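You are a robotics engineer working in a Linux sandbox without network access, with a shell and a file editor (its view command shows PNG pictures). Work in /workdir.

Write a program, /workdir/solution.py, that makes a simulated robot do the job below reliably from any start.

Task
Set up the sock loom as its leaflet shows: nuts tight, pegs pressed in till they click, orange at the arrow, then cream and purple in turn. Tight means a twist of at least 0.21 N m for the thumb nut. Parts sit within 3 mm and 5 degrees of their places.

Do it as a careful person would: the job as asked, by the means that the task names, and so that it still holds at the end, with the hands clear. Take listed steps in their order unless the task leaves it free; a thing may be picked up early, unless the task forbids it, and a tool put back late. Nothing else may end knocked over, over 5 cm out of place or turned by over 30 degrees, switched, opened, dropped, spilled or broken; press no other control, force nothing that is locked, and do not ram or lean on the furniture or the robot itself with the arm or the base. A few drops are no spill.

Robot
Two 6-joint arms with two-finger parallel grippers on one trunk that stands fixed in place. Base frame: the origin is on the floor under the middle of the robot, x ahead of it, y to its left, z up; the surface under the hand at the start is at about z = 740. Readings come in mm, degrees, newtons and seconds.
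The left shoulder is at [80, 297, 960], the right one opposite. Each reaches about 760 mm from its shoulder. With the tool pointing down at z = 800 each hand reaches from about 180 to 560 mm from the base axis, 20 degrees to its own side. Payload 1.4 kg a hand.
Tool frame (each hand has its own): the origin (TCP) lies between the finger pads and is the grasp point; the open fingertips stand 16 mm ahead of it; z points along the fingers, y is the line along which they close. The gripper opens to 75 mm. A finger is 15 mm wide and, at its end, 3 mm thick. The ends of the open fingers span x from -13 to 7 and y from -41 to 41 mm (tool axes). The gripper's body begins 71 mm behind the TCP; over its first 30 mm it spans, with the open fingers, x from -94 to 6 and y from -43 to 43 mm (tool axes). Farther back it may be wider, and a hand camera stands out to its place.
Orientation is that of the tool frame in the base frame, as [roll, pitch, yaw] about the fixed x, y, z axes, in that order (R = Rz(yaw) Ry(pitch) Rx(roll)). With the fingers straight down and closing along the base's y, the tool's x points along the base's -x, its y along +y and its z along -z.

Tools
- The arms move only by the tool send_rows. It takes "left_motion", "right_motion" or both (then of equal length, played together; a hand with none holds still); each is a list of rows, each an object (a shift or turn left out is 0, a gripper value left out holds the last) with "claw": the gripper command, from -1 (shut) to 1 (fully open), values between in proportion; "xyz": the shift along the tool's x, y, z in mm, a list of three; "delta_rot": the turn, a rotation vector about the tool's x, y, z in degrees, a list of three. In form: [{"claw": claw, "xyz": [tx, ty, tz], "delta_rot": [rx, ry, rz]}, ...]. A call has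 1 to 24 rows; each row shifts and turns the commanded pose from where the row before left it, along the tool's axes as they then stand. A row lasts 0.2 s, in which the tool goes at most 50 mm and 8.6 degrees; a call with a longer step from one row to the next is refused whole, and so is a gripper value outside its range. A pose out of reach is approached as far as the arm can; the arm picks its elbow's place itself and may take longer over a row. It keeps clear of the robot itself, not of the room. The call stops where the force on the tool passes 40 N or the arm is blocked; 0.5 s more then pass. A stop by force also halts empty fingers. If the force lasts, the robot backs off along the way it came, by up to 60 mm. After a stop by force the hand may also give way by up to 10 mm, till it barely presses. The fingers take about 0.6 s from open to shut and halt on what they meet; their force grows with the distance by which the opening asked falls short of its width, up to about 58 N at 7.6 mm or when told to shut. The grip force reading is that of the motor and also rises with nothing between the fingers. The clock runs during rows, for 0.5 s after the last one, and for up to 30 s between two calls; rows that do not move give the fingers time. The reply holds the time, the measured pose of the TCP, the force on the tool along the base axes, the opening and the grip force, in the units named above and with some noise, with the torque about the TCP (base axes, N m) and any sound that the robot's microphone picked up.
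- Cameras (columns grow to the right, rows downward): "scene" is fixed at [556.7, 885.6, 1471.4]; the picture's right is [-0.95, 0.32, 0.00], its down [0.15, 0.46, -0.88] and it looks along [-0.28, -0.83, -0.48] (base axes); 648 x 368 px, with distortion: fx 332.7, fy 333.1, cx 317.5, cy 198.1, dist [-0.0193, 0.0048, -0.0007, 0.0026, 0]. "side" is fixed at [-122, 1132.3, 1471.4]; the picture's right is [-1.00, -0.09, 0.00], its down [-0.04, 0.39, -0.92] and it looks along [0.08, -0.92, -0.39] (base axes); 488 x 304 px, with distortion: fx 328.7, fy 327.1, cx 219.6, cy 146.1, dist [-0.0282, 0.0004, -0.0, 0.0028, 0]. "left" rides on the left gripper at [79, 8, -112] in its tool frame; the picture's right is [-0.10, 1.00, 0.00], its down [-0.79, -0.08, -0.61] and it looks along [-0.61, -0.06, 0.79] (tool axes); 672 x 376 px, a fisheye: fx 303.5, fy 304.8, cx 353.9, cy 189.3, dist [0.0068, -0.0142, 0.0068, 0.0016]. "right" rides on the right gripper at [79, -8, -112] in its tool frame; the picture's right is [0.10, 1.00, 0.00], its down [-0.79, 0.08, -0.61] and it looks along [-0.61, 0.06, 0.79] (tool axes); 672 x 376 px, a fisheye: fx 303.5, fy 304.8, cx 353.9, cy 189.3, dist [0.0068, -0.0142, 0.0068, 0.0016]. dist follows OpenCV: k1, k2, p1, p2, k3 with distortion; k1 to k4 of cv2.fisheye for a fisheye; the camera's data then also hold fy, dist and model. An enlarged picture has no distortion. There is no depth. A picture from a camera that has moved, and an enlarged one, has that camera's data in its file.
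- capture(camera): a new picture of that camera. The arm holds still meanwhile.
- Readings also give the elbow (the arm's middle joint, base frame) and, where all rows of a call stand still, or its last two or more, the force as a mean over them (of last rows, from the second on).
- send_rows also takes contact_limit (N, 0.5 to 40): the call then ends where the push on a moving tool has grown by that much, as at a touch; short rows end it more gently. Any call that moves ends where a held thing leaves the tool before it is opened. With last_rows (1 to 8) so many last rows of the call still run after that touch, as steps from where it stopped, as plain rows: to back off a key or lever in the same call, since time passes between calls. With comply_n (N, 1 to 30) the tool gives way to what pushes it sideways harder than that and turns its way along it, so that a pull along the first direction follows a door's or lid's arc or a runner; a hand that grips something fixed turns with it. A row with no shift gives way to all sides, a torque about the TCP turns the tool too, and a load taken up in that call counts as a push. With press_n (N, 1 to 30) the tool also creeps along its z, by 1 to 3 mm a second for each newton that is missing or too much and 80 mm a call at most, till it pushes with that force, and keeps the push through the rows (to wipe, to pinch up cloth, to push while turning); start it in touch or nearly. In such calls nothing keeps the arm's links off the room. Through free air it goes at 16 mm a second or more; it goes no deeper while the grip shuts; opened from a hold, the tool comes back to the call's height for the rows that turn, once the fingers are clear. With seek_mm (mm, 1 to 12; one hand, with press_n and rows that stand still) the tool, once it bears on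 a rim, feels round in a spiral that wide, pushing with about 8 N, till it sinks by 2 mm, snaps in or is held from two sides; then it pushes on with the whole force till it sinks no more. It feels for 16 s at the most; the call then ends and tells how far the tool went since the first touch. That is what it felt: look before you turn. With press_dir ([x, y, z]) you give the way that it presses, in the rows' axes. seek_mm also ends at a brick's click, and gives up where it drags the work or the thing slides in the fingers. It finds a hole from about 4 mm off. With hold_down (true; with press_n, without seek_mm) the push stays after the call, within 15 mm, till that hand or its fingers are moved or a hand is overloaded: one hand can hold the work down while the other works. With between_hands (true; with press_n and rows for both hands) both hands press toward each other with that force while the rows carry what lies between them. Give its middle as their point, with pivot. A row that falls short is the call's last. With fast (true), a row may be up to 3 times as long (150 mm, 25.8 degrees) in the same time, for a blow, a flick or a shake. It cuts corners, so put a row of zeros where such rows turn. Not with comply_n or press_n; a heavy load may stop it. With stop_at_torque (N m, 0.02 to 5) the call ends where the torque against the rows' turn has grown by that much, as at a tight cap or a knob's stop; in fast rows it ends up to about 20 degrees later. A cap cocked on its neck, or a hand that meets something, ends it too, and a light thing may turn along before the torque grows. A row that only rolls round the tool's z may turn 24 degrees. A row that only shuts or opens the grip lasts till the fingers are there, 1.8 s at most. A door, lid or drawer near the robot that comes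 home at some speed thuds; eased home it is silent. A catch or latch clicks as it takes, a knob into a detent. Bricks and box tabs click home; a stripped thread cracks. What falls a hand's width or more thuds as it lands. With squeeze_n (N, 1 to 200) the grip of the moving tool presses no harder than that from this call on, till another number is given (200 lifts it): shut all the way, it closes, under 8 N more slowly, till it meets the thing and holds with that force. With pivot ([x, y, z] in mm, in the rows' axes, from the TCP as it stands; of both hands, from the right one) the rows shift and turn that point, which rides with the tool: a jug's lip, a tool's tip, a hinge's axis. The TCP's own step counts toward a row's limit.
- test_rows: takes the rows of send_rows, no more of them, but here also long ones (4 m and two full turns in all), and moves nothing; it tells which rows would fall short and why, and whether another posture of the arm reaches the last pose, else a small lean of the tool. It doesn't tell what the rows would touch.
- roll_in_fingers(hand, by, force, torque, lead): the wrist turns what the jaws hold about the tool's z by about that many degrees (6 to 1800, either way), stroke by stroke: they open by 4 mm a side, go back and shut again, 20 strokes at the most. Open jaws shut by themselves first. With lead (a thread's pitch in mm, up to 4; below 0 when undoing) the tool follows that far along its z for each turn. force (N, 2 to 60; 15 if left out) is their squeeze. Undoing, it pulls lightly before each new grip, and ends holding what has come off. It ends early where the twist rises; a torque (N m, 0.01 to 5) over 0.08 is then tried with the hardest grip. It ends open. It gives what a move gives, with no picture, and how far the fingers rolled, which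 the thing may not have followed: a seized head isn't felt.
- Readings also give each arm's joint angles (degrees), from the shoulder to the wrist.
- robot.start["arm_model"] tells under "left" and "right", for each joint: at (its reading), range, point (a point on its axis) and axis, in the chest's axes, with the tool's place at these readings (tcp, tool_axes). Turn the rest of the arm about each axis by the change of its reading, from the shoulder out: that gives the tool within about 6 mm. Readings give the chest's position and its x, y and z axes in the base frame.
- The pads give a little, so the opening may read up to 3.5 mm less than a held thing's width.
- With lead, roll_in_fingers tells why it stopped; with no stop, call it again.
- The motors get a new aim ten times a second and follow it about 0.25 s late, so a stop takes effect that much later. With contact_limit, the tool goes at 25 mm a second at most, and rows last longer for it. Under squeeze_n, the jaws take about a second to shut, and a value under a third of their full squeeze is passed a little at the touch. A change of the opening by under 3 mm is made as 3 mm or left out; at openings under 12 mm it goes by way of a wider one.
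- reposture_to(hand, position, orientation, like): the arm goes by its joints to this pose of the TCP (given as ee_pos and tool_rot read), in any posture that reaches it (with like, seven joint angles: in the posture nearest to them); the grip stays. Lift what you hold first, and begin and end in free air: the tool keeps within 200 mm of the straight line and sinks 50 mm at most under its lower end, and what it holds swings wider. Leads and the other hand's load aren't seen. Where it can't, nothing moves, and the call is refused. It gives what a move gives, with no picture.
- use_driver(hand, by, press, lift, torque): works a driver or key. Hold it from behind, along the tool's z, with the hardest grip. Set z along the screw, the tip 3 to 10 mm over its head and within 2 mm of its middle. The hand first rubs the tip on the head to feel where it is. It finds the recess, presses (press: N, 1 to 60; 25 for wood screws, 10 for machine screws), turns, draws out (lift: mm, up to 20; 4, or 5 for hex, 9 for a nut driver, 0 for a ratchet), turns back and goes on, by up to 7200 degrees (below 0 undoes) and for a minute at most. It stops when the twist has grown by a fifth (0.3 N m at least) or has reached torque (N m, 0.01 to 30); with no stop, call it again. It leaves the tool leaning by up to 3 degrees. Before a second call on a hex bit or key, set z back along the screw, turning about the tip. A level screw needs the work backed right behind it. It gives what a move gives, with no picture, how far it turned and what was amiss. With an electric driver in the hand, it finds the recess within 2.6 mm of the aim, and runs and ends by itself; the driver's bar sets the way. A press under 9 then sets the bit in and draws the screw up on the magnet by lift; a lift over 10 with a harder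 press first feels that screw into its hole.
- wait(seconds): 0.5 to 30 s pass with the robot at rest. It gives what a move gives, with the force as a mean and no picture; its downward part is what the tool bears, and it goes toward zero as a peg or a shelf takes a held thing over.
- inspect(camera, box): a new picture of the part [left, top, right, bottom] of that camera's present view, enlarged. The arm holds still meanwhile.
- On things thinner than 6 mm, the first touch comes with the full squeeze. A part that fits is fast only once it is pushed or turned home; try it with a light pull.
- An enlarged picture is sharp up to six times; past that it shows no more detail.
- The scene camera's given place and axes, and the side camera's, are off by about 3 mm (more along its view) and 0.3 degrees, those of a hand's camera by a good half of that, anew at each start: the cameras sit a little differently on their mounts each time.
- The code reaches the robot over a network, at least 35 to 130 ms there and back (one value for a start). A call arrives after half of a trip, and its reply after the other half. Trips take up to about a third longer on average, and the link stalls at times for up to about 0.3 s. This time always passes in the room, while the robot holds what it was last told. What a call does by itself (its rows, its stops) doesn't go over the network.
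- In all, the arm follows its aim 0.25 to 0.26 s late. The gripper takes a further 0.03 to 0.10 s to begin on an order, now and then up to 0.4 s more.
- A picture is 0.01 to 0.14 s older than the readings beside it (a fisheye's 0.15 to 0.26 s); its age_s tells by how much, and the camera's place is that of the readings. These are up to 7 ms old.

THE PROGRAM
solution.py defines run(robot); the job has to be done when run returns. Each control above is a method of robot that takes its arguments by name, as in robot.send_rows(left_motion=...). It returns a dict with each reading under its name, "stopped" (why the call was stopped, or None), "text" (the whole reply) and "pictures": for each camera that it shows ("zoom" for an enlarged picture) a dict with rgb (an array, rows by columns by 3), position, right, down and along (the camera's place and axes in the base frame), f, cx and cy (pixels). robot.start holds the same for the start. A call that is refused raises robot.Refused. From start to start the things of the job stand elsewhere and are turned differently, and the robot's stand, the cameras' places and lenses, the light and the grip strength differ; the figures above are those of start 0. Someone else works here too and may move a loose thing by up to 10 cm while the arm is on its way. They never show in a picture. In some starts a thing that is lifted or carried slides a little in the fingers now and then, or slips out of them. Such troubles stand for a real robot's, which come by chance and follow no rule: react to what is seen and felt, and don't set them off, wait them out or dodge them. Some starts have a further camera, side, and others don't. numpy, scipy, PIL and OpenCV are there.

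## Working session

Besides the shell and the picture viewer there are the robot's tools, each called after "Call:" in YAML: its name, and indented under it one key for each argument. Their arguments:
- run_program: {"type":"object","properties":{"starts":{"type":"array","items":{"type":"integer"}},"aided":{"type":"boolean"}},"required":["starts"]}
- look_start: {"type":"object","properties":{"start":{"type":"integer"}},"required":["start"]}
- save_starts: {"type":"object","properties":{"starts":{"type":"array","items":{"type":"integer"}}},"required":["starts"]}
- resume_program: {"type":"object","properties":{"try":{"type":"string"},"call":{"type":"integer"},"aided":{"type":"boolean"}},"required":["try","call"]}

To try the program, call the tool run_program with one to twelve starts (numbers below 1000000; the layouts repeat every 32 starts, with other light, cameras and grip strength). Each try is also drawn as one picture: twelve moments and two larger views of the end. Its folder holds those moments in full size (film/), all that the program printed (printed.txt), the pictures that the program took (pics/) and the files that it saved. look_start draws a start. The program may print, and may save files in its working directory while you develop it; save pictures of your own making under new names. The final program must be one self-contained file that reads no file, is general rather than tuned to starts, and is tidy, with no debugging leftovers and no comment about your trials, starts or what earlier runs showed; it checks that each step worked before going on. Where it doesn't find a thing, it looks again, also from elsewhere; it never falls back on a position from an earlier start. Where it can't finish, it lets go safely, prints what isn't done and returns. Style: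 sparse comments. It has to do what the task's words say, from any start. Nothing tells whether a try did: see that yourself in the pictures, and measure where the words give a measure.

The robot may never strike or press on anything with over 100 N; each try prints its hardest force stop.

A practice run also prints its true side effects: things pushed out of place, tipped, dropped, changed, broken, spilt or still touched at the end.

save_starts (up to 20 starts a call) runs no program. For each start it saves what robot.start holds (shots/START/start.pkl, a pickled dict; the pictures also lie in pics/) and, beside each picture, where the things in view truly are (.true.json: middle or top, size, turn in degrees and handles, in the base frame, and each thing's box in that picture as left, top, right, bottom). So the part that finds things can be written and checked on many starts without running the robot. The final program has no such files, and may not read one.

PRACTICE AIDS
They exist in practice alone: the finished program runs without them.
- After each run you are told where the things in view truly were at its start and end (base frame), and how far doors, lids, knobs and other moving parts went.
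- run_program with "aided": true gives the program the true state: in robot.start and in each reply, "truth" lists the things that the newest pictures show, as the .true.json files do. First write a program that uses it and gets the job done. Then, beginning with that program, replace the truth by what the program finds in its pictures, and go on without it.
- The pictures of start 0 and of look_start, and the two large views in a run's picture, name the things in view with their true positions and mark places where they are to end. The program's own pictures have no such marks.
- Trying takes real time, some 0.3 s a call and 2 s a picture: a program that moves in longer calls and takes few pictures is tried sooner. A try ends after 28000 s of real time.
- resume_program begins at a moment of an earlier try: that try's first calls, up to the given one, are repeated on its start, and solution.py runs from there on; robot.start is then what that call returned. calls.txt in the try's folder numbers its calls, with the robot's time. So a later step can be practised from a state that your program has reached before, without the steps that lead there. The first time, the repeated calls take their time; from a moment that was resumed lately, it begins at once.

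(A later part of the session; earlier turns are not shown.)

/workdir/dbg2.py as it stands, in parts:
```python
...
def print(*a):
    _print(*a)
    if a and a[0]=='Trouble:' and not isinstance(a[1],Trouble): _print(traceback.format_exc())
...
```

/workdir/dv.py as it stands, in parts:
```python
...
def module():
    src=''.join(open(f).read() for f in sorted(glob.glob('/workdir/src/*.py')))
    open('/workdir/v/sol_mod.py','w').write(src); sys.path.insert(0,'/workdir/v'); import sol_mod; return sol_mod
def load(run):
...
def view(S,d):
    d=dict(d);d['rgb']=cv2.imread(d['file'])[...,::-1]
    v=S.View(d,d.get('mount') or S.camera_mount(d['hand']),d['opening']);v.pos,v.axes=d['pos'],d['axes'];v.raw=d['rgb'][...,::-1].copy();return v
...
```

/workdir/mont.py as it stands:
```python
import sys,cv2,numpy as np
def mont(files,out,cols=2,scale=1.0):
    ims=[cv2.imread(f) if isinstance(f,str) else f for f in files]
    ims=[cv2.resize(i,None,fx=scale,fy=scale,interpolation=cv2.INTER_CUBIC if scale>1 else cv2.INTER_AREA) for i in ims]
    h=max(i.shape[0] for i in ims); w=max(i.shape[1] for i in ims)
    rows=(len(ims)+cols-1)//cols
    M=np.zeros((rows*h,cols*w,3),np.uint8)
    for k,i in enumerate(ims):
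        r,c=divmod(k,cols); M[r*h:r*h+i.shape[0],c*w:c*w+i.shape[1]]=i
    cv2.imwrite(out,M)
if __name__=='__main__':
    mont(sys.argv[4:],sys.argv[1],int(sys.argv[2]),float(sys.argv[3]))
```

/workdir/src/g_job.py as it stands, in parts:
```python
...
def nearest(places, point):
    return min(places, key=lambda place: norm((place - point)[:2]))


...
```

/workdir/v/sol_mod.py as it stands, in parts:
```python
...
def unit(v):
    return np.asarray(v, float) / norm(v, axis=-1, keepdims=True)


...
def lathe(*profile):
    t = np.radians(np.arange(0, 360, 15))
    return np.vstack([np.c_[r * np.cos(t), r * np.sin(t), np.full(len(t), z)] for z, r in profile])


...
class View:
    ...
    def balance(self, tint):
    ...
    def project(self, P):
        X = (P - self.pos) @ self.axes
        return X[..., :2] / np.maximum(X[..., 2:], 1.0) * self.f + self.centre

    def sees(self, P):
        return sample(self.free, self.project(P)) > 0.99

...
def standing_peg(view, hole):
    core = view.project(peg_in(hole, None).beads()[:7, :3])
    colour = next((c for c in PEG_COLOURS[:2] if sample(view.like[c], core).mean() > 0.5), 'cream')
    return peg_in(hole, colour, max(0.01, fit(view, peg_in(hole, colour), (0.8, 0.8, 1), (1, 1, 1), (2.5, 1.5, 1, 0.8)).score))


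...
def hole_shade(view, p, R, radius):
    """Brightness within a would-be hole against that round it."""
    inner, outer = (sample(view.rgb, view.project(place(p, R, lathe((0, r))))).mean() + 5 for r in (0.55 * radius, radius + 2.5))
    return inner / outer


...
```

```bash
cd /workdir && cat > t51.py <<'E'
import dv,numpy as np,cv2,sys
from mont import mont
S=dv.module();V=dv.load('044_start2051')
hole=S.nearest(S.RACK_HOLES,np.array([-145,275,763.]))
print(hole)
ims=[]
for d in V:
    if d['holes']<0: continue
    v=dv.view(S,d); v.balance(d['tint'])
    if S.unit(v.pos-hole)[2]<0.6 or not v.sees(hole+S.lathe((0,7))).all(): continue
    there=[(t[1],round(t[4],2)) for t in d['things'] if np.linalg.norm((t[2]-hole)[:2])<5]
    peg=S.standing_peg(v,hole)
    print(d['n'],d['hand'],d['holes'],'shade %.2f'%S.hole_shade(v,hole,np.eye(3),4.2),v.sees(hole+44*S.UP),peg.colour,'%.2f'%peg.score,there)
    if len(ims)<8:
        u=v.project(hole).astype(int); im=v.raw; cv2.circle(im,tuple(int(x) for x in u),1,(0,255,0),-1)
        im=cv2.copyMakeBorder(im,100,100,100,100,0)[u[1]:u[1]+200,u[0]:u[0]+200][::-1,::-1].copy(); cv2.putText(im,str(d['n']),(5,20),0,.6,(0,0,255),2); ims.append(im)
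mont(ims,'v/a.png',4,1.5)
E
python3 t51.py; cat src/e_arm.py
```

```text
[-145.  275.  763.]
0 left 15 shade 1.12 True purple 0.78 [(None, 0.0)]
2 left 6 shade 0.99 True purple 0.75 [(None, 0.0)]
15 left 0 shade 0.88 True purple 0.78 [('purple', np.float64(0.78))]
17 left 7 shade 0.72 True purple 0.84 [('purple', np.float64(0.84))]
18 left 0 shade 0.51 True purple 0.80 []
22 left 0 shade 0.85 True purple 0.82 []
23 left 4 shade 0.68 True purple 0.84 []
25 left 0 shade 1.22 True purple 0.74 []
27 left 0 shade 0.84 True purple 0.75 []
31 left 0 shade 0.85 True purple 0.79 []
34 left 3 shade 1.06 True purple 0.80 []
37 left 8 shade 0.95 True purple 0.80 []
82 left 0 shade 0.95 True purple 0.75 []
89 right 4 shade 0.87 True purple 0.75 [('purple', np.float64(0.4))]
97 right 7 shade 1.25 True purple 0.72 []
98 right 8 shade 1.29 True purple 0.63 []
99 right 6 shade 1.21 True purple 0.74 []
101 left 0 shade 0.78 True purple 0.83 []
102 left 0 shade 0.78 True purple 0.82 []
103 right 0 shade 0.99 True purple 0.71 []
116 right 8 shade 0.78 True purple 0.82 []
117 right 5 shade 0.98 True purple 0.77 []
130 left 0 shade 0.82 True purple 0.87 []
131 left 0 shade 0.81 True purple 0.80 []
132 left 0 shade 0.93 True purple 0.72 []
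133 right 0 shade 0.71 True purple 0.79 []
158 left 3 shade 0.89 True purple 0.83 []
161 left 4 shade 1.19 True purple 0.72 []
162 left 0 shade 0.70 True purple 0.78 []
163 left 5 shade 0.90 True purple 0.81 []
176 left 6 shade 0.75 True purple 0.81 []
179 left 7 shade 1.21 True purple 0.59 []
196 left 4 shade 0.80 False purple 0.84 []
197 left 5 shade 1.02 True purple 0.74 []
198 left 7 shade 0.73 True purple 0.85 []
200 left 5 shade 0.84 True purple 0.83 []
205 right 6 shade 1.24 True purple 0.65 []
206 right 8 shade 1.29 True purple 0.57 []
207 right 6 shade 1.36 True purple 0.42 []
220 left 6 shade 0.73 True purple 0.61 []
222 left 5 shade 0.89 True purple 0.82 []
# ---------------------------------------------------------------- arms

BAND = np.array([0.45, 1.2, 1.05, 0.9, 1.0, 0.8])
LAG = np.array([0.42, 0.07, 0.05, 0.06, 0.17, 0.12])
STIFFNESS = np.array([80.0, 80, 80, 10, 10, 10])
JITTER = np.array([0.1, 0.13, 0.13, 0.13, 0.15, 0.15])
SLOP = np.array([0.07, 0.05, 0.05, 0.08, 0.12, 0.15])
SUBSETS = np.array([[k >> j & 1 for j in range(6)] for k in range(1, 64)], bool)
WIDE = (170, 20, 540, 300)
CLEAR_FIT = 0.7
BERTH = 28.0  # kept from everything at speed, where the soft joints stray from their path
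PARK = np.array([-25.0, -8, 100, 72, 90, 0])


def to_rows(p, R, goals):
    """Rows through the goal poses, and where they end; the robot rounds rows, so each makes up for the one before."""
    rows = []
    for goal_p, goal_R in zip(*goals):
        shift, turn = np.round((goal_p - p) @ R, 1), np.round(np.degrees(logm(R.T @ goal_R)), 2)
        p, R = p + R @ shift, R @ expm(np.radians(turn))
        rows.append({'xyz': shift.tolist(), 'delta_rot': turn.tolist()})
    return rows, (p, R)


class Arm:
    """One arm: learns its own errors from pictures, and leads each joint's command by its friction band."""

    def __init__(self, robot, hand, things, backdrop):
        self.robot, self.hand, self.things, self.backdrop = robot, hand, things, backdrop
        self.errors, self.cov = np.zeros(len(ERROR_SD)), np.diag(ERROR_SD ** 2)
        self.slop = np.zeros(6)
        self.edge = np.array([-BAND, BAND]) * (1 + LAG)
        self.mount, self.shell = camera_mount(hand), camera_shell(hand)
        self.cmd, self.held, self.heard, self.casts = None, None, '', [np.zeros(2)]
        self.daring = 0.0
        self.read(robot.start, True)

    def listen(self, reply):
        self.heard += ' '.join(line for line in reply['text'].split('\n') if 'heard' in line)
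        return reply

    def read(self, reply, halted=False):
        h = self.hand
        q = ik(h, np.array(reply[h + '_ee_pos']), Rotation.from_euler('xyz', reply[h + '_tool_rot'], degrees=True).as_matrix())
        coarse = np.delete(np.array(reply[h + '_joint angles'], float), 2)
        self.motor = q if np.all(np.abs(q - coarse) < 0.5) else coarse
        if halted:
            self.cmd, self.aim = self.motor, fk(h, self.motor)
        self.q = self.motor + LAG * np.clip(self.motor - self.cmd, -BAND, BAND)
        self.opening, self.twist, self.clock = reply[h + '_width'], reply[h + '_torque'][2], reply['time_s']
        self.listen(reply)

    def pose(self, q=None):
        return true_pose(self.hand, (self.q if q is None else q) + self.slop, self.errors)

    def joints(self, p, R):
        q = np.broadcast_to(self.q, np.shape(p)[:-1] + (6,))
        for _ in range(5):
            (true_p, true_R), (read_p, read_R) = self.pose(q), fk(self.hand, q)
            turn = read_R @ np.swapaxes(true_R, -1, -2)
            q = ik(self.hand, read_p + apply(turn, p - true_p), turn @ R)
        return q

    def base(self):
        return foot(self.hand) + self.errors[ORIGIN] - LOOM_GUESS

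    def margin(self, q):
        return np.minimum((q - Q_LO) * [1, 1, 0.5, 1, 1, 1], Q_HI - q).min(-1)

    def clearance(self, p, R, opening=None):
        P = place(p, R, hand_points(self.opening if opening is None else opening, self.shell))
        trunk = box_gap(P - self.base() + foot(self.hand), TRUNK)
        return np.min([box_gap(P, GROUND), self.backdrop.gap(P) - 2, trunk - 4, bead_gap(P, self.things)], 0).min(-1)

    def leeway(self, q, opening):
        """How far the hand, as the joints read it, is from where the robot shuns its own plate and shoulder."""
        p, R = fk(self.hand, q)
        gap, near = np.full(len(q), 40.0), p[:, 0] < 350
        P = place(p[near], R[near], hand_points(np.broadcast_to(opening, len(q))[near]))
        shoulder = norm(np.maximum(P - foot(self.hand), [-np.inf, -np.inf, 0]), axis=-1) - 66
        gap[near] = np.minimum(box_gap(P, TRUNK + [0, 9, -12, 12, 12]), shoulder).min(-1)
        return gap

    def load_clearance(self, p, R):
        if self.held is None:
            return np.full(np.shape(p)[:-1], np.inf)
        spheres = self.held.beads()
        P = place(p, R, spheres[:, :3])
        return (np.min([box_gap(P, GROUND), self.backdrop.gap(P), bead_gap(P, self.things)], 0) - spheres[:, 3]).min(-1)

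    # -- moving

    def sync(self):
        """Makes the commanded pose the measured one, unless the robot refuses that."""
        p, R = fk(self.hand, self.motor)
        angles = Rotation.from_matrix(R).as_euler('xyz', degrees=True)
        with contextlib.suppress(self.robot.Refused):
            reply = self.robot.reposture_to(hand=self.hand, position=p.tolist(), orientation=angles.tolist())
            self.cmd, self.aim = self.motor, (p, R)
            self.read(reply)

    def play(self, commands, rest=3, claw=None, learn=False, slack=7, **options):
        commands = np.vstack([self.cmd, commands])
        fine, before = [], self.q
        for a, b in zip(commands, commands[1:]):
            P, R = fk(self.hand, np.linspace(a, b, 9))
            shift, turn = norm(np.diff(P, axis=0), axis=1), np.degrees(norm(logm(R[1:] @ R[:-1].transpose(0, 2, 1)), axis=1))
            pace = max(8 * shift.max() / (30 if self.held else 42), turn.max(), np.abs(b - a).max() / 12)
            fine += list(np.linspace(a, b, int(pace) + 2)[1:])
        fine = np.array(fine + [commands[-1]] * rest)
        for part in np.split(fine, range(24, len(fine), 24)):
            rows, aim = to_rows(*self.aim, fk(self.hand, part))
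            if claw is not None:
                rows[0]['claw'], claw = float(np.clip(claw / 37.5 - 1, -1, 1)), None
            reply = self.robot.send_rows(**{self.hand + '_motion': rows}, **options)
            self.cmd, self.aim = part[-1], aim
            halt = reply['stopped'] or 'out of reach' in reply['text'] and 'the pose is out of reach'
            self.read(reply, bool(halt))
            if halt:
                self.sync()
                raise Trouble(halt)
        lead, moved = self.cmd - self.q, self.q - before
        if np.abs(lead).max() > slack:
            self.sync()
            raise Trouble('the arm fell short of its aim')
        for edge, way in zip(self.edge, (-1, 1)):
            free = (moved * way > 0.25) & (lead * way > 0.4 * BAND) & (lead * way < 2 * BAND)
            edge += 0.3 * learn * free * (lead - edge)

    def follow(self, path, strain=0.0, **options):
        lead, last, commands = np.clip(self.cmd - self.q, *1.3 * self.edge), self.q, []
        for q, extra in zip(path, np.broadcast_to(strain, np.shape(path))):
            moving = np.abs(q - last) > 0.15
            lead = np.where(moving, np.where(q > last, self.edge[1], self.edge[0]), lead)
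            last = np.where(moving, q, last)
            commands.append(np.clip(last + lead + extra, Q_LO - [0, 0, 3, 0, 0, 0], Q_HI))
        self.play(commands, learn=not np.any(strain), **options)

    def line(self, p, R=None, step=15, **options):
        p0, R0 = self.pose()
        turn = np.zeros(3) if R is None else logm(R0.T @ R)
        count = int(max(norm(p - p0) / step, np.degrees(norm(turn)) / 6)) + 1
        t = np.arange(1, count + 1)[:, None] / count
        self.follow(self.joints(p0 + (p - p0) * t, R0 @ expm(turn * t)), **options)

    def raised(self, q, height):
        """The joint angles this much higher; a high way also leads out from the shoulder, to give the wrist room."""
        p, R = self.pose(q)
        out = (p - self.base()) * [1, 1, 0]
        up = self.joints(p + height * (UP + 0.7 * unit(out) * (height > 100 and norm(out) < 250)), R)
        return up if self.margin(up) > 0 else q - np.array([0, 1, 0, -0.4, 0, 0]) * height / 7

    def travel(self, goal, **options):
        """Goes to these joint angles on the lowest way that keeps the hand and its load clear."""
        def room(path):
            p, R = self.pose(path)
            return np.min([self.clearance(p, R), self.load_clearance(p, R), self.leeway(path, self.opening) + BERTH - 8], 0)

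        best, ends = None, np.minimum(room(np.array([self.q, goal])), 20)
        for first, second in ((0, 0), (25, 0), (0, 25), (25, 25), (60, 25), (25, 60), (60, 60), (110, 110), (170, 170)):
            up, over = self.raised(self.q, first), self.raised(goal, second)
            path = np.vstack([np.linspace(a, b, 16) for a, b in ((self.q, up), (up, over), (over, goal))])
            wanted = np.minimum(BERTH, (ends - 2 + 0.8 * norm(path[:, None] - [self.q, goal], axis=2)).min(1))
            spare = (room(path) - wanted).min()
            if best is None or spare > best[0]:
                under_way = up + (over - up) / 10  # the friction is made up for from here on
                best = spare, [up] * bool(first) + [under_way] + [over] * bool(second) + [goal]
            if spare > 0:
                break
        self.follow(best[1], **options)

    def miss(self, p, R, point):
        now_p, now_R = self.pose()
        return np.r_[p + R @ point - now_p - now_R @ point, np.degrees(logm(R @ now_R.T))]

    def jacobian(self, point):
        """How the tool's point shifts and turns for a degree of each joint."""
        P, A = self.pose(self.q + 0.1 * np.eye(7, 6, -1))
        P = P + A @ point
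        return np.hstack([P[1:] - P[0], np.degrees(logm(A[1:] @ A[0].T))]).T * 10

    def settle(self, p, R, point=np.zeros(3), tol=0.8, weights=(1, 1, 1, 0.4, 0.4, 0.4), tries=6):
        """Nudges as few joints as will do until the tool's point is within tol of its goal."""
        weights = np.array(weights, float)
        for _ in range(tries):
            miss = self.miss(p, R, point) * weights
            if norm(miss[:3]) < tol and norm(miss[3:]) < 1.5 * tol:
                break
            J = self.jacobian(point) * weights[:, None]
            B = J * SUBSETS[:, None]
            back = B.transpose(0, 2, 1)
            steps = apply(np.linalg.inv(back @ B + 0.01 * np.eye(6)), back @ miss)
            lead = self.cmd - self.q
            taut = lead * np.sign(steps) > 0.55 * BAND
            scatter = ((B * (JITTER * np.where(taut, 1.0, 1.5))[:, None]) ** 2).sum((1, 2))
            cost = ((miss - steps @ J.T) ** 2).sum(1) + scatter
            k = cost.argmin()
            if cost[k] > miss @ miss:
                break
            edge = np.where(steps[k] > 0, self.edge[1], self.edge[0])
            edge = np.where(taut[k], np.where(np.abs(steps[k]) < 0.6, lead, (lead + edge) / 2), edge).clip(*1.3 * self.edge)
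            count = int(np.abs(J @ steps[k])[:3].max() / 6) + 1
            t = np.arange(1, count + 1)[:, None] / count
            self.play(np.where(SUBSETS[k], self.q + edge + steps[k] * t, self.cmd), rest=2, learn=True)
        return self.miss(p, R, point)

    def strain(self, point, force):
        """How far the commands must lead the joints for the tool's point to bear this force."""
        moments = force @ np.degrees(self.jacobian(point)[:3]) / 1000
        return np.degrees(moments / STIFFNESS)

    def push(self, point, force, sway=0.0):
        """Presses the tool's point down; with a sway it also tugs the held peg's head to and fro, to work it in."""
        def with_friction(lead):
            return lead + np.clip(lead / 0.5, -1, 1) * BAND

        rocking = np.zeros((1, 6))
        if sway:
            tugs = rot('z', 157.5 * np.arange(10))[..., 0] * sway * np.r_[[1] * 8, 0.6, 0.3][:, None]
            rocking = np.vstack([rocking, with_friction(self.strain(self.held.p, tugs)).repeat(2, 0), rocking])
        self.play(self.motor + with_friction(self.strain(point, -force * UP)) + rocking, rest=2, slack=40)

    def rise(self, height, step=6):
        self.line(self.pose()[0] + height * UP, step=step)

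    def grip(self, opening, squeeze=200):
        self.play([self.cmd], rest=1, claw=opening, squeeze_n=squeeze)

    def draws_out(self, gently=True):
        """Lifts the held thing off the loom by stages. The loom lies loose: where it comes along, the hand goes back down."""
        for _ in range(6):
            if self.tip()[2] > (RAIL_Z if self.held.kind == 'peg' else STUD_Z) - 3:
                break
            before, (p, R) = self.look(), self.pose()
            P = self.tip() * [1, 1, 0] + np.stack(grid(range(-50, 51), range(-50, 51), [RAIL_Z]), -1)
            P = P[over_loom(P, 4) & before.sees(P) & ~hidden(before, P, [self.held.carried(p, R)], 5)]
            for height in [8] if gently else range(8, 25, 4):
                with contextlib.suppress(Trouble):
                    self.line(p + height * UP, R, step=2)
                if self.pose()[0][2] > p[2] + 5:
                    break
            old, new = (cv2.GaussianBlur(view.slopes(), (0, 0), 2) for view in (before, self.picture(WIDE)))
            misfit = [np.abs(sample(new, before.project(P - z * UP)) - sample(old, before.project(P))).sum() for z in range(12)]
            if np.argmin(misfit) < 3:
                self.line(p, R, step=2)
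                return False
        self.rise(18, step=3)
        return True

    def tip(self):
        p, R = self.pose()
        return p + R @ self.held.foot()

    def upright(self, R):
        """The orientation nearest to R in which the held thing's axis is vertical."""
        axis = R @ self.held.R[:, 2]
        return expm(unit(np.cross(axis, UP) + 1e-9) * np.arccos(min(axis[2], 1.0))) @ R

    # -- looking

    def picture(self, box):
        reply = self.listen(self.robot.inspect(camera=self.hand, box=[int(v) for v in box]))
        return View(reply['pictures']['zoom'], self.mount, self.opening)

    def look(self):
        view = self.picture(WIDE)
        self.locate(view)
        self.casts += view.cast() if view.holes and not self.held else []
        view.balance(np.median(self.casts, 0))
        return view

    def zoom(self, points, pad=12):
        """An enlarged view of these points of the scene, placed as the last look placed the arm."""
        p, R = self.pose()
        lens = self.robot.start['pictures'][self.hand]
        X = ((points - p) @ R - self.mount[0]) @ self.mount[1]
        off = norm(X[:, :2], axis=1, keepdims=True) + 1e-9
        uv = X[:, :2] / off * np.arctan2(off, X[:, 2:]) * lens['f'] + [lens['cx'], lens['cy']]
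        half = np.maximum(np.ptp(uv, axis=0) / 2 + pad * lens['f'] / X[:, 2].min(), (50, 40))
        middle = (uv.min(0) + uv.max(0)) / 2
        box = np.clip(np.r_[middle - half, middle + half], 0, lens['rgb'].shape[1::-1] * 2)
        view = self.picture(box.astype(int))
        view.pos, view.axes = p + R @ self.mount[0], R @ self.mount[1]
        view.balance(np.median(self.casts, 0))
        return view

    def measure(self, swings=(0,), depth_sd=0.2, view=None):
        """Finds how the held thing lies in the fingers, trying it swung by these angles about the closing line."""
        (p, R), held = self.pose(), self.held
        guesses = [held]
        if len(swings) > 1 and held.kind == 'peg':
            guesses += [held.moved(held.p, expm(np.cross(held.R[:, 2], [0, side, 0])) @ held.R) for side in (-0.12, 0.12)]
            guesses += [held.moved(held.p + [x, 0, z], held.R) for x, z in ((4, 0), (-4, 0), (4, -4), (-4, -4), (-4, 4), (4, 4))]
        elif len(swings) > 1:
            guesses += [held.moved(held.p - drop * R[2] * [1, 0, 1], held.R) for drop in (4, 8)]
        guesses = [guess.swung(swing).carried(p, R) for swing in swings for guess in guesses]
        view = view or self.zoom(np.vstack([guess.beads()[:, :3] for guess in guesses]), 14)
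        sight = unit(held.p - self.mount[0])
        shifts = R @ (2 * np.eye(3) + (depth_sd - 2) * np.outer(sight, sight))
        turns = R * ((4, 12, 4) if held.kind == 'peg' else (2, 4, 2))
        fits = [trace(view, guess, shifts, turns, (5, 3, 1.5, 0.8, 0.5, 0.4)) for guess in guesses]
        found = max(fits, key=lambda t: t.score - 0.1 * norm(t.R[:, 2] - R @ held.R[:, 2]))
        if found.score > CLEAR_FIT:
            self.held = found.within(p, R)
        return found.score

    def locate(self, view):
        """Places the view by the kit's holes and corrects the arm's errors with it (iterated Kalman update)."""
        count = len(self.errors)
        prior = np.r_[self.errors, np.zeros(6)]
        cov = np.diag(np.r_[np.zeros(count), SLOP ** 2])
        cov[:count, :count] = self.cov + np.diag(BOARD_DRIFT ** 2)

        def linearise(x):
            X = x + 0.01 * np.eye(count + 7, count + 6, -1)
            p, R = true_pose(self.hand, self.q + X[:, count:], X[:, :count])
            pos, axes = p + R @ self.mount[0], R @ self.mount[1]
            view.pos, view.axes = pos[0], axes[0]
            return np.hstack([pos[1:] - pos[0], logm(axes[1:] @ axes[0].T)]).T / 0.01

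        G, x = linearise(prior), prior
        spots, post = dark_spots(view), G @ cov @ G.T
        score, pairs = match_holes(view, 2 * post, spots)
        if len(spots) >= 5 and 2 * len(pairs) < len(spots):
            shoved = cov + np.diag(np.r_[40 * BOARD_DRIFT, np.zeros(6)] ** 2)
            other = match_holes(view, G @ shoved @ G.T, spots)
            if other[0] > score + 15 and len(other[1]) >= 5:
                cov, (score, pairs) = shoved, other
        seen, holes = np.array(pairs if score > 12 else [], int).reshape(-1, 2).T
        for reach in (0, 0, 0, 0, 4, 2.5, 1.2, 0.8):
            J, r = hole_misfit(view, spots[seen, :2], HOLES[holes])
            Je, re = edge_misfit(view, post, reach) if reach else (J[:0], r[:0])
            C, d, step = G @ cov @ G.T, G @ (x - prior), np.zeros(6)
            for width in (2 * reach, reach, reach / 2, 0):
                weight = 1 / (1 + ((re - Je @ step) / max(width, 0.6)) ** 2) ** 2
                A, b = J.T @ J + Je.T * weight @ Je, J.T @ r + Je.T * weight @ re
                pull = np.linalg.solve(np.eye(6) + A @ C, b + A @ d)
                step = C @ pull - d
            x, gain = prior + cov @ G.T @ pull, np.linalg.solve(np.eye(6) + A @ C, A)
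            post, shrink = C - C @ gain @ C, cov @ G.T @ gain @ G @ cov
            G = linearise(x)
        view.holes, view.cov = len(holes), post
        self.errors, self.slop, self.cov = x[:count], x[count:], (cov - (shrink + shrink.T) / 2)[:count, :count]

    def align_camera(self, views):
        """Finds where the camera sits on its mount from the outline of the open fingers, which all views share."""
        edges = np.median([view.slopes() / (view.slopes() + 0.1) for view in views], 0).astype(np.float32)
        side = np.vstack([np.linspace(a, b, 8)[1:-1] for a, b in zip(FINGER_OUTLINE, FINGER_OUTLINE[1:])]) + [0, self.opening / 2, 0]
        points, view, shift = np.vstack([side, side * [1, -1, 1]]), views[0], np.zeros(3)
        view.pos, view.axes = self.mount
        for step in (1.2, 0.4, 0.12):
            trials = shift + step * np.stack(grid(*[range(-4, 5)] * 3), -1)
            shift = trials[sample(edges, view.project(points - trials[:, None])).mean(1).argmax()]
        self.mount = self.mount[0] + shift, self.mount[1]
        self.errors[AT_TOOL] -= shift

    def viewpoint(self, target, distance, rng):
        yaw, lean, side = grid(np.arange(-135, 136, 15), np.arange(-24, 49, 8), (-30, -15, 0, 15, 30))
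        R = tool(yaw, lean, side)
        sight = unit([-0.3, 0, 1])
        p = target - R @ (self.mount[0] + distance * sight)
        q = self.joints(p, R)
        slant = np.degrees(np.arccos(-(R @ sight)[:, 2]))
        cost = slant + 0.1 * np.abs(q - self.q).max(1) + 0.2 * np.abs(side) + rng.uniform(0, 5, len(q))
        order = [k for k in np.argsort(cost) if self.margin(q[k]) > 4][:150]
        clear = np.nonzero(self.clearance(p[order], R[order]) > 16)[0] if order else []
        return q[order[clear[0]]] if len(clear) else None

    def calibrate(self):
        s = SIDE[self.hand]
        views = []
        for x, y in ((-70, 190), (-70, 110), (-130, 220), (-30, 260), (-130, 120)):
            self.line(np.array([x, s * y, 950.0]), tool(0, 10), step=40)
            views.append(self.look())
            if views[-1].holes >= 7:
                break
        else:
            raise Trouble('the loom is not to be seen')
        for (x, y, z), yaw, lean, side in (((-40, 130, 880), -40, 25, 0), ((-70, 260, 870), 10, 10, 15), ((-10, 240, 870), 60, 30, -10)):
            q = self.joints(np.array([x, s * y, z], float), tool(s * yaw, lean, s * side))
            self.travel(np.clip(q, Q_LO + [0, 0, 15, 3, 3, 3], Q_HI - 3))
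            views.append(self.look())
        self.align_camera(views)
```

View /workdir/v/a.png

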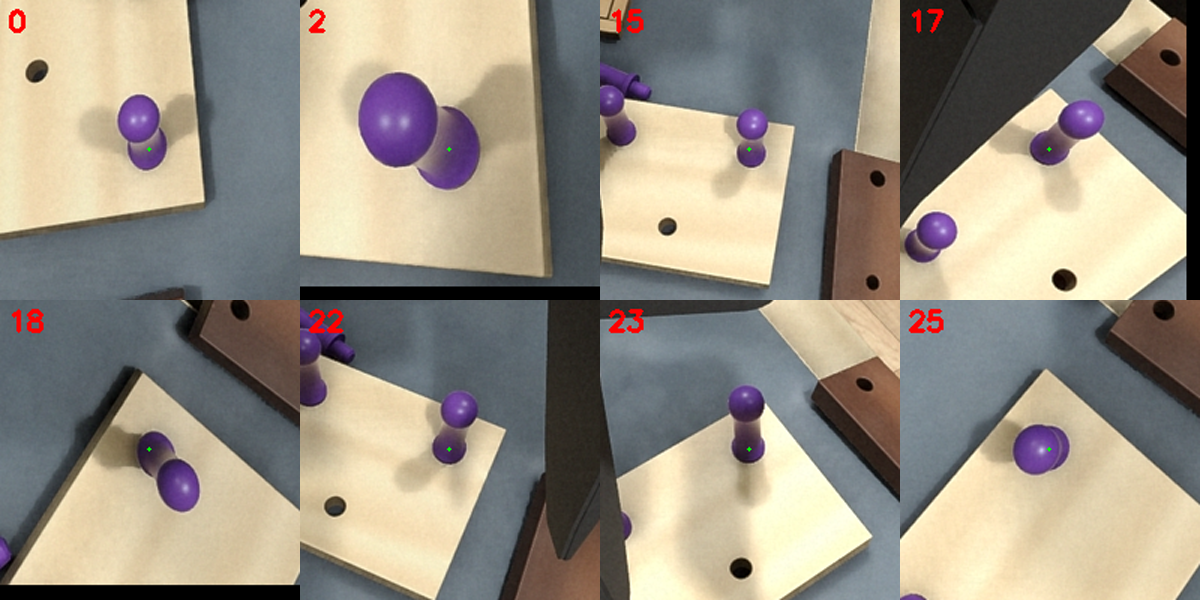

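```bash
cd /workdir && grep -n -A22 "^t1825" runs/044_start2056/log.txt | cut -c1-260; awk '$0 ~ /^ *[0-9]+/' runs/044_start2056/calls.txt | grep -n -E " 18(6|7)[0-9]\.[0-9]" | cut -c1-420 | head -20; cat src/f_plan.py
```

```text
160:t1825 CARRY left purple [  5.8 243.2 758. ] h179 e-1 s0.63 yaw -91 lean 30 side -1 open 67 w 51 cost 2.6 d0.7  v145
161-   got w 51.1 p [ 2.5 18.1 11.8] b -117.3 side -90.0 
162-      ! t1870 left hand out of reach, approached as far as the arm can: row 1 (row 1: the arm can't take that pose from this posture; short by 0.0 mm and 3.0 degrees)
163-      ! t1871 heard: thud
164-Trouble: the pose is out of reach
165-   recover t1871 [-177.8   32.2  770.2] w 67.1 v147 
166-   confirm purple [-177.5   29.5  757.9] h-110 e0 s0.63 False t1909
167-t1938 survey {'brown': 0, 'brass': 0, 'orange': 0, 'purple': 0, 'cream': 8, None: 0} v162
168-t1969 survey {'brown': 0, 'brass': 0, 'orange': 0, 'purple': 0, 'cream': 8, None: 0} v169
169-t2013 survey {'brown': 0, 'brass': 0, 'orange': 0, 'purple': 0, 'cream': 8, None: 0} v177
170-t2056 survey {'brown': 0, 'brass': 0, 'orange': 0, 'purple': 0, 'cream': 8, None: 0} v187
171-t2106 survey {'brown': 0, 'brass': 0, 'orange': 0, 'purple': 0, 'cream': 8, None: 0} v196
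172-t2148 survey {'brown': 0, 'brass': 0, 'orange': 0, 'purple': 0, 'cream': 8, None: 0} v204
173-t2186 survey {'brown': 0, 'brass': 0, 'orange': 0, 'purple': 0, 'cream': 8, None: 0} v212
174-t2225 survey {'brown': 0, 'brass': 0, 'orange': 0, 'purple': 0, 'cream': 8, None: 0} v220
175-t2259 survey {'brown': 0, 'brass': 0, 'orange': 0, 'purple': 0, 'cream': 8, None: 0} v228
176-t2301 survey {'brown': 0, 'brass': 0, 'orange': 0, 'purple': 0, 'cream': 8, None: 0} v238
177-Not done: 1 x purple peg not fitted; 8 x cream peg not fitted
178-END t2308 open {'brown': 0, 'brass': 0, 'orange': 0, 'purple': 1, 'cream': 8} tight 2 fails 5 cpu 259 MB 322
1029:1029 1861.2 s send_rows
1030:1030 1861.2 s inspect
1031:1031 1863.7 s send_rows
1032:1032 1865.7 s send_rows
1033:1033 1868.9 s send_rows
1034:1034 1870.3 s send_rows
1035:1035 1871.1 s reposture_to
1036:1036 1871.9 s reposture_to
1037:1037 1872.9 s send_rows
1038:1038 1875.3 s send_rows
1039:1039 1876.1 s reposture_to
# ---------------------------------------------------------------- planning

LEANS = np.arange(-45.0, 66, 5)
PEG_LEANS = np.arange(-5.0, 51, 5)
PEG_PAD = np.array([0.0, 0, 9])
HOVER, HOVER_OPENING = 34.0, 48.0
WALLS = np.array([edge for box in RACKS + RAILS[:1] + [MAT] for edge in list(rim(*box))[::3]
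                  if min(floor_at(edge[:3] - 2 * edge[3:] + d * np.cross(UP, edge[3:])) for d in (-12, 12)) == box[4]
                  and floor_at(edge[:3] + 3 * edge[3:]) < box[4] - 10 and on_table(edge[:3], 20)])
Grasp = namedtuple('Grasp', 'p R flush opening width dip by_head cost')


def penalty(value, bad, good, slack=0.0):
    return np.where(value < bad - slack, np.inf, 10 * (np.maximum(good - value, 0) / (good - bad)) ** 2)


def effort(arm, p, R, opening, lifts=(4, 12, 26), stretch=1.3, target=None):
    """The cost of lowering the hand to each of these poses; endless where it is out of reach, blocked or pinches a bystander."""
    cost, gap, opening = np.full(len(p), np.inf), np.full(len(p), np.inf), np.broadcast_to(opening, len(p))
    ok = np.nonzero(norm((p - apply(R, TCP) - arm.base())[:, :2], axis=1) < 620)[0]
    if len(ok):
        q, high = arm.joints(p[ok], R[ok]), arm.joints(p[ok] + HOVER * UP, R[ok])
        margin = np.minimum(arm.margin(q), arm.margin(high) + 3)
        cost[ok] = np.maximum(penalty(margin, 2, 12), stretch * penalty(q[:, 2], 36, 82, 3 + 2 * arm.daring))
        ok, q, high = (v[np.isfinite(cost[ok])] for v in (ok, q, high))
        gap[ok] = np.minimum(arm.leeway(q, opening[ok]), arm.leeway(high, np.maximum(opening[ok], HOVER_OPENING)))
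        ok = ok[opening[ok] < 40]
        bystanders = [t for t in arm.things if t.standing() and t is not target]
        gap[ok] = np.minimum(gap[ok], bead_gap(place(p[ok], R[ok], FINGER[::2] * [1, 0, 1]), bystanders, STUDS[:0]).min(-1))
    for lift in (None,) + lifts:
        ok = np.nonzero(np.isfinite(cost) & (gap > 0.3 - arm.daring))[0]
        for k in np.split(ok, range(150, len(ok), 150)) if len(ok) else ():
            found = arm.clearance(p[k] + (lift or 0) * UP, R[k], opening[k])
            gap[k] = np.minimum(gap[k], 3.5 + 2 * found if lift is None else found)
    return cost + penalty(gap, 0.3, 4.5, arm.daring)


def pad_point(lean, height, shift=0.0):
    """The spot on the pads that lies this high above the fingertips' lowest corner."""
    x = np.interp(lean, (-45, 0, 45), (-6, -0.5, 1.9)) + shift
    a = np.radians(lean)
    return np.stack([x, 0 * x, 16 - (height - np.where(lean > 0, 6 - x, x + 7) * np.abs(np.sin(a))) / np.cos(a)], -1)


def swing(held):
    """The lean of the tool at which the held peg hangs straight down."""
    return np.degrees(np.arctan2(-held.R[0, 2], -held.R[2, 2]))


def grasps(thing, direct):
    """Ways to take the thing: those from which it can be fitted, or all. It turns flush with the pads as they shut."""
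    frame, centre, around, twists = thing.R, thing.p, range(-180, 180, 15), (-35, -20, 0, 20, 35)
    if thing.standing():
        rows = [grid([0], around, [0], PEG_LEANS, [0], (23, 31), [8], [0], [13.3])]
    elif thing.kind == 'peg':
        across = unit(np.cross(thing.R[:, 2], UP))
        frame = np.array([-thing.R[:, 2], across, np.cross(across, thing.R[:, 2])]).T
        rows = [grid([0], (0, 180), [0], LEANS, (-10, 0, 10), (20, 27), (5.8, 4.4), [0], [13.3])]
        if not direct:
            rows += [grid([along], [yaw], twists, LEANS[1::2], (-18, 0, 18), (19, 26, 38), (6, 4.4), [0], [10.5])
                     for along, yaw in ((16, 0), (21, 180))]
            rows += [grid([along], [yaw], [0], LEANS[1::2], (-36, -27, 27, 36), (17, 21), (6, 4.4), [0], [10.5])
                     for along, yaw in ((16, 0), (21, 180))]
            rows += [grid([19.8], (90, -90), (-8, 0, 8), LEANS, [0], (59, 67), (6, 4.4), (-3, 0, 3), [51.2])]
    elif thing.kind == 'bridge':
        centre = thing.at(0, 0, -6)
        rows = [grid((-6, 4, 14, 24), (0, 180), [0], LEANS, [0], (51, 60), (4.5, 3), [0], [42.6])]
        if not direct:
            rows += [grid((-10, 5, 20, 35, 50), (0, 180), twists, LEANS[1::2], [0], (51, 60, 75), (4.5, 3), [0], [42.6]),
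                     grid((-10, 20, 50), (0, 180), twists, LEANS[1::2], (-9, 9), (51, 60, 72), (7, 5.5), [0], [42.6])]
    else:
        centre = thing.at(0, 0, -5)
        rows = [grid([0], around, [0], LEANS[4:-2], [0], (36, 45), [6.5], [0], [26.8])]
    rows = np.hstack(rows)
    skew, opening, width = np.radians(np.abs(rows[2])), rows[5], rows[8]
    along, yaw, twist, lean, side, opening, height, shift, width = rows[:, opening > width / np.cos(skew) + 16 * np.tan(skew) + 4]
    slope = np.abs(np.sin(np.radians(side)))
    R, flush = frame @ tool(yaw + twist, lean, side), frame @ tool(yaw, lean, side * (thing.kind == 'peg'))
    pad = pad_point(lean, height - opening / 2 * slope, shift)
    if thing.standing():
        pad[:] = PEG_PAD
    cost = ((lean - 10) / 25) ** 2 + 0.25 * np.abs(side) + 1.5 * (np.minimum(height.max(), 6) - height).clip(0) + (twist / 12) ** 2
    p = centre + along[:, None] * frame[:, 0] - apply(R, pad)
    return Grasp(p, R, flush, opening, width, (opening - width) / 2 * slope, width == 13.3, cost + 0.4 * np.abs(shift))


def some(grasp, which):
    return Grasp(*(values[which] for values in grasp))


def apart(grasp, p, R):
    """How unlike the pose each grasp is; 1 is about 10 mm or 10 degrees."""
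    return norm(grasp.p - p, axis=-1) / 10 + norm(grasp.R - R, axis=(-2, -1)) * 4


def in_hand(thing, grasp):
    turn = grasp.R @ grasp.flush.T
    middle = grasp.p + grasp.R @ PEG_PAD
    return thing.moved(middle + turn @ (thing.p - middle), turn @ thing.R).within(grasp.p, grasp.R)


def lever(R, head):
    """How far a peg held by its head stands out sideways from the wrist."""
    return norm(apply(R, TCP + head + 74 * UP)[..., :2], axis=-1)


def insertions(arm, holes, head, leans):
    """Costs and yaws, by hole and lean, of pressing in a peg held by its head; a long lever strains the wrist."""
    k, lean, off = grid(range(len(holes)), leans, range(-60, 61, 12))
    hole = np.array(holes)[k.astype(int)]
    yaw = heading(hole - arm.base()) + off
    R = tool(yaw, lean)
    cost = effort(arm, hole - PEG_COLLAR * UP - apply(R, head), R, 25, (0, 14)) + (lever(R, head) / 55) ** 2 + (off / 40) ** 2
    cost, yaw = (v.reshape(len(holes), len(leans), -1) for v in (cost + penalty(lean, -12, 10), yaw))
    return cost.min(2), np.take_along_axis(yaw, cost.argmin(2)[..., None], 2)[..., 0]


def swipe_costs(costs):
    """Costs by lean where the lean comes from a swipe, and so is some degrees off."""
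    padded = np.pad(costs, 1, constant_values=np.inf)
    return costs + 0.5 * np.minimum(np.maximum(padded[:-2], padded[2:]) - np.minimum(costs, 99), 12).clip(0)


def seated(colour, spot):
    if colour == 'brown':
        return Thing('bridge', colour, spot - 14 * UP, rot('z', -90 * np.sign(spot[1])))
    return Thing('nut', colour, spot + 7.5 * UP, np.eye(3)) if colour == 'brass' else peg_in(spot, colour)


def seatings(colour, stud):
    """Poses in which a bridge or nut is set onto a stud. A bridge goes in with its near edge first, which also saves reach."""
    thing = seated(colour, stud)
    if thing.kind == 'bridge':
        return [(thing.p + 1.5 * UP, rot('y', -4) @ thing.R)]
    return [(thing.p, rot('z', yaw)) for yaw in range(0, 360, 30)]


def fitter(arm, colour, places):
    """Gives the function that tells the cost of getting a thing from each grasp into the best of these places."""
    def rigid(thing, grasp):
        costs = []
        for p, R in (seating for stud in places for seating in seatings(colour, stud)):
            turn = R @ thing.R.T
            costs.append(effort(arm, p + (grasp.p - thing.p) @ turn.T, turn @ grasp.R, grasp.opening, (4, 14)))
        return np.min(costs, 0)

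    def swung(thing, grasp):
        way = -thing.R[:, 2] @ grasp.R
        b = np.degrees(np.arctan2(way[:, 0], way[:, 2]))
        as_is = np.interp(b, PEG_LEANS, by_lean.clip(0, 999), 999, 999)
        swiped = (swipe_costs(by_lean) + 4 + (np.abs(b[:, None] - PEG_LEANS) / 50) ** 2).min(1)
        return np.minimum(np.where(as_is < 99, as_is, np.inf), swiped + penalty(np.minimum(b + 100, 112 - b), 0, 30))

    if colour not in PEG_COLOURS:
        return rigid
    by_lean = insertions(arm, places, PEG_PAD, PEG_LEANS)[0].min(0)
    return swung


def strokes(arm, top):
    """The longest run of hand poses in which the arm can turn a nut clockwise, and the pads' spot on it."""
    best, yaws = (0, None, None), heading(top - arm.base()) + np.arange(110, -111, -10)
    for lean in range(0, 41, 5):
        R, pad = tool(yaws, lean), pad_point(lean, 6.5)
        fine = np.r_[False, effort(arm, top - 5 * UP - R @ pad, R, 42, (4,), 0.7) < 6, False]
        for start, end in np.nonzero(np.diff(fine))[0].reshape(-1, 2):
            merit = min(end - start - 1, 18) * (1 - lean / 70)
            if merit > best[0]:
                best = merit, R[start:end], pad
    return best


def plan_swipe(arm, goal):
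    """A path on which a wall swings the lightly held peg towards the goal lean; returns it with the swing it gives."""
    b = swing(arm.held)
    s = np.sign(goal - b)
    k, lean = grid(range(len(WALLS)), np.arange(-60, 66, 5))
    first, last = s * (lean - b), np.maximum(s * (lean - goal), -22)
    k, lean, first, last = (v[(first < 56) & (first > last + 2) & (first > -10)] for v in (k.astype(int), lean, first, last))
    tip, out = WALLS[k, :3] - 8 * UP, WALLS[k, 3:]
    R = tool(heading(-s * out), lean)

    def hand(angle, pick=slice(None)):
        a = np.radians(angle)[:, None]
        off = np.where(a > 0, 4 * np.cos(a), 4 / np.cos(a) - 7 * np.tan(a))
        return tip[pick] + (off - PEG_TIP * np.sin(a)) * out[pick] - PEG_TIP * np.cos(a) * UP - R[pick] @ arm.held.p

    room = np.min([bead_gap(tip + d * out + 0.6 * d * UP, arm.things) for d in (4, 16, 28)], 0)
    cost = penalty(room, 9, 16) + (first.clip(30) - 30) ** 2 / 120 + 0.25 * (last - s * (lean - goal)) + (last.clip(None, 0) / 14) ** 2
    cost += 3 * (tip[:, 2] < MAT_Z) + norm(tip - arm.pose()[0], axis=1) / 150
    for p in (hand(first) + 7 * out, hand(last), hand((first + last) / 2)):
        ok = np.isfinite(cost)
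        cost[ok] += effort(arm, p[ok], R[ok], 26, (0,)) / 2
    if not np.isfinite(cost).any():
        raise Trouble('no wall is in reach to swing the peg against')
    k = cost.argmin()
    angles = np.linspace(first[k], last[k], int((first[k] - last[k]) / 5) + 2)
    return hand(angles, k), R[k], out[k], lean[k] - s * last[k] - b


def resting(held, by_head):
    """An orientation of the tool for laying the thing down, and the thing's pose in the hand once it lies."""
    if held.kind != 'peg':
        return held.R.T, held
    if abs(held.R[1, 2]) > 0.7:
        return tool(0, 20), held
    b = swing(held)
    way = 1 if b < 5 else -1
    lean = b + 90 * way
    if by_head:
        lean = np.clip(15, *sorted((lean, b + 45 * way)))
    return tool(0, lean), held.swung(lean - 90 * way - b)


def rests(arm, held, by_head, opening):
    """Free spots on the mat where the arm can lay down what it holds: costs, hand poses and the thing as it lies."""
    R, held = resting(held, by_head)
    spots = np.hstack([grid(range(-175, -79, 24), range(-216, 217, 27), [MAT_Z]), grid((-150, -100, -50, 0), (-375, 375), [MAT_Z])]).T
    k, yaw = grid(range(len(spots)), range(0, 360, 20))
    R = rot('z', yaw) @ R
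    p = spots[k.astype(int)] - apply(R, held.middle())
    spheres = held.beads()
    P = place(p, R, spheres[:, :3])
    lowest = place(p, R, hand_points(opening, arm.shell))[..., 2].min(1)
    lift = np.maximum(MAT_Z + 0.3 - (P[..., 2] - spheres[:, 3]).min(1), MAT_Z + 0.8 - lowest)
    p, P = p + lift[:, None] * UP, P + lift[:, None, None] * UP
    room = (np.minimum(box_gap(P, GROUND[2:]), bead_gap(P, arm.things)) - spheres[:, 3]).min(1)
    room = np.minimum(room, np.minimum(P[..., 0].min(1) - MAT[0], MAT[3] - np.abs(P[..., 1]).max(1)))
    cost = penalty(room, 5, 20) / 2
    ok = np.isfinite(cost)
    cost[ok] += effort(arm, p[ok], R[ok], opening)
    return cost, p, R, held
```

```bash
cd /workdir && python3 dv.py 044_start2056 3 0.55 145t 146t 147t 148t 149t 150t
```

```text
(no output)
```

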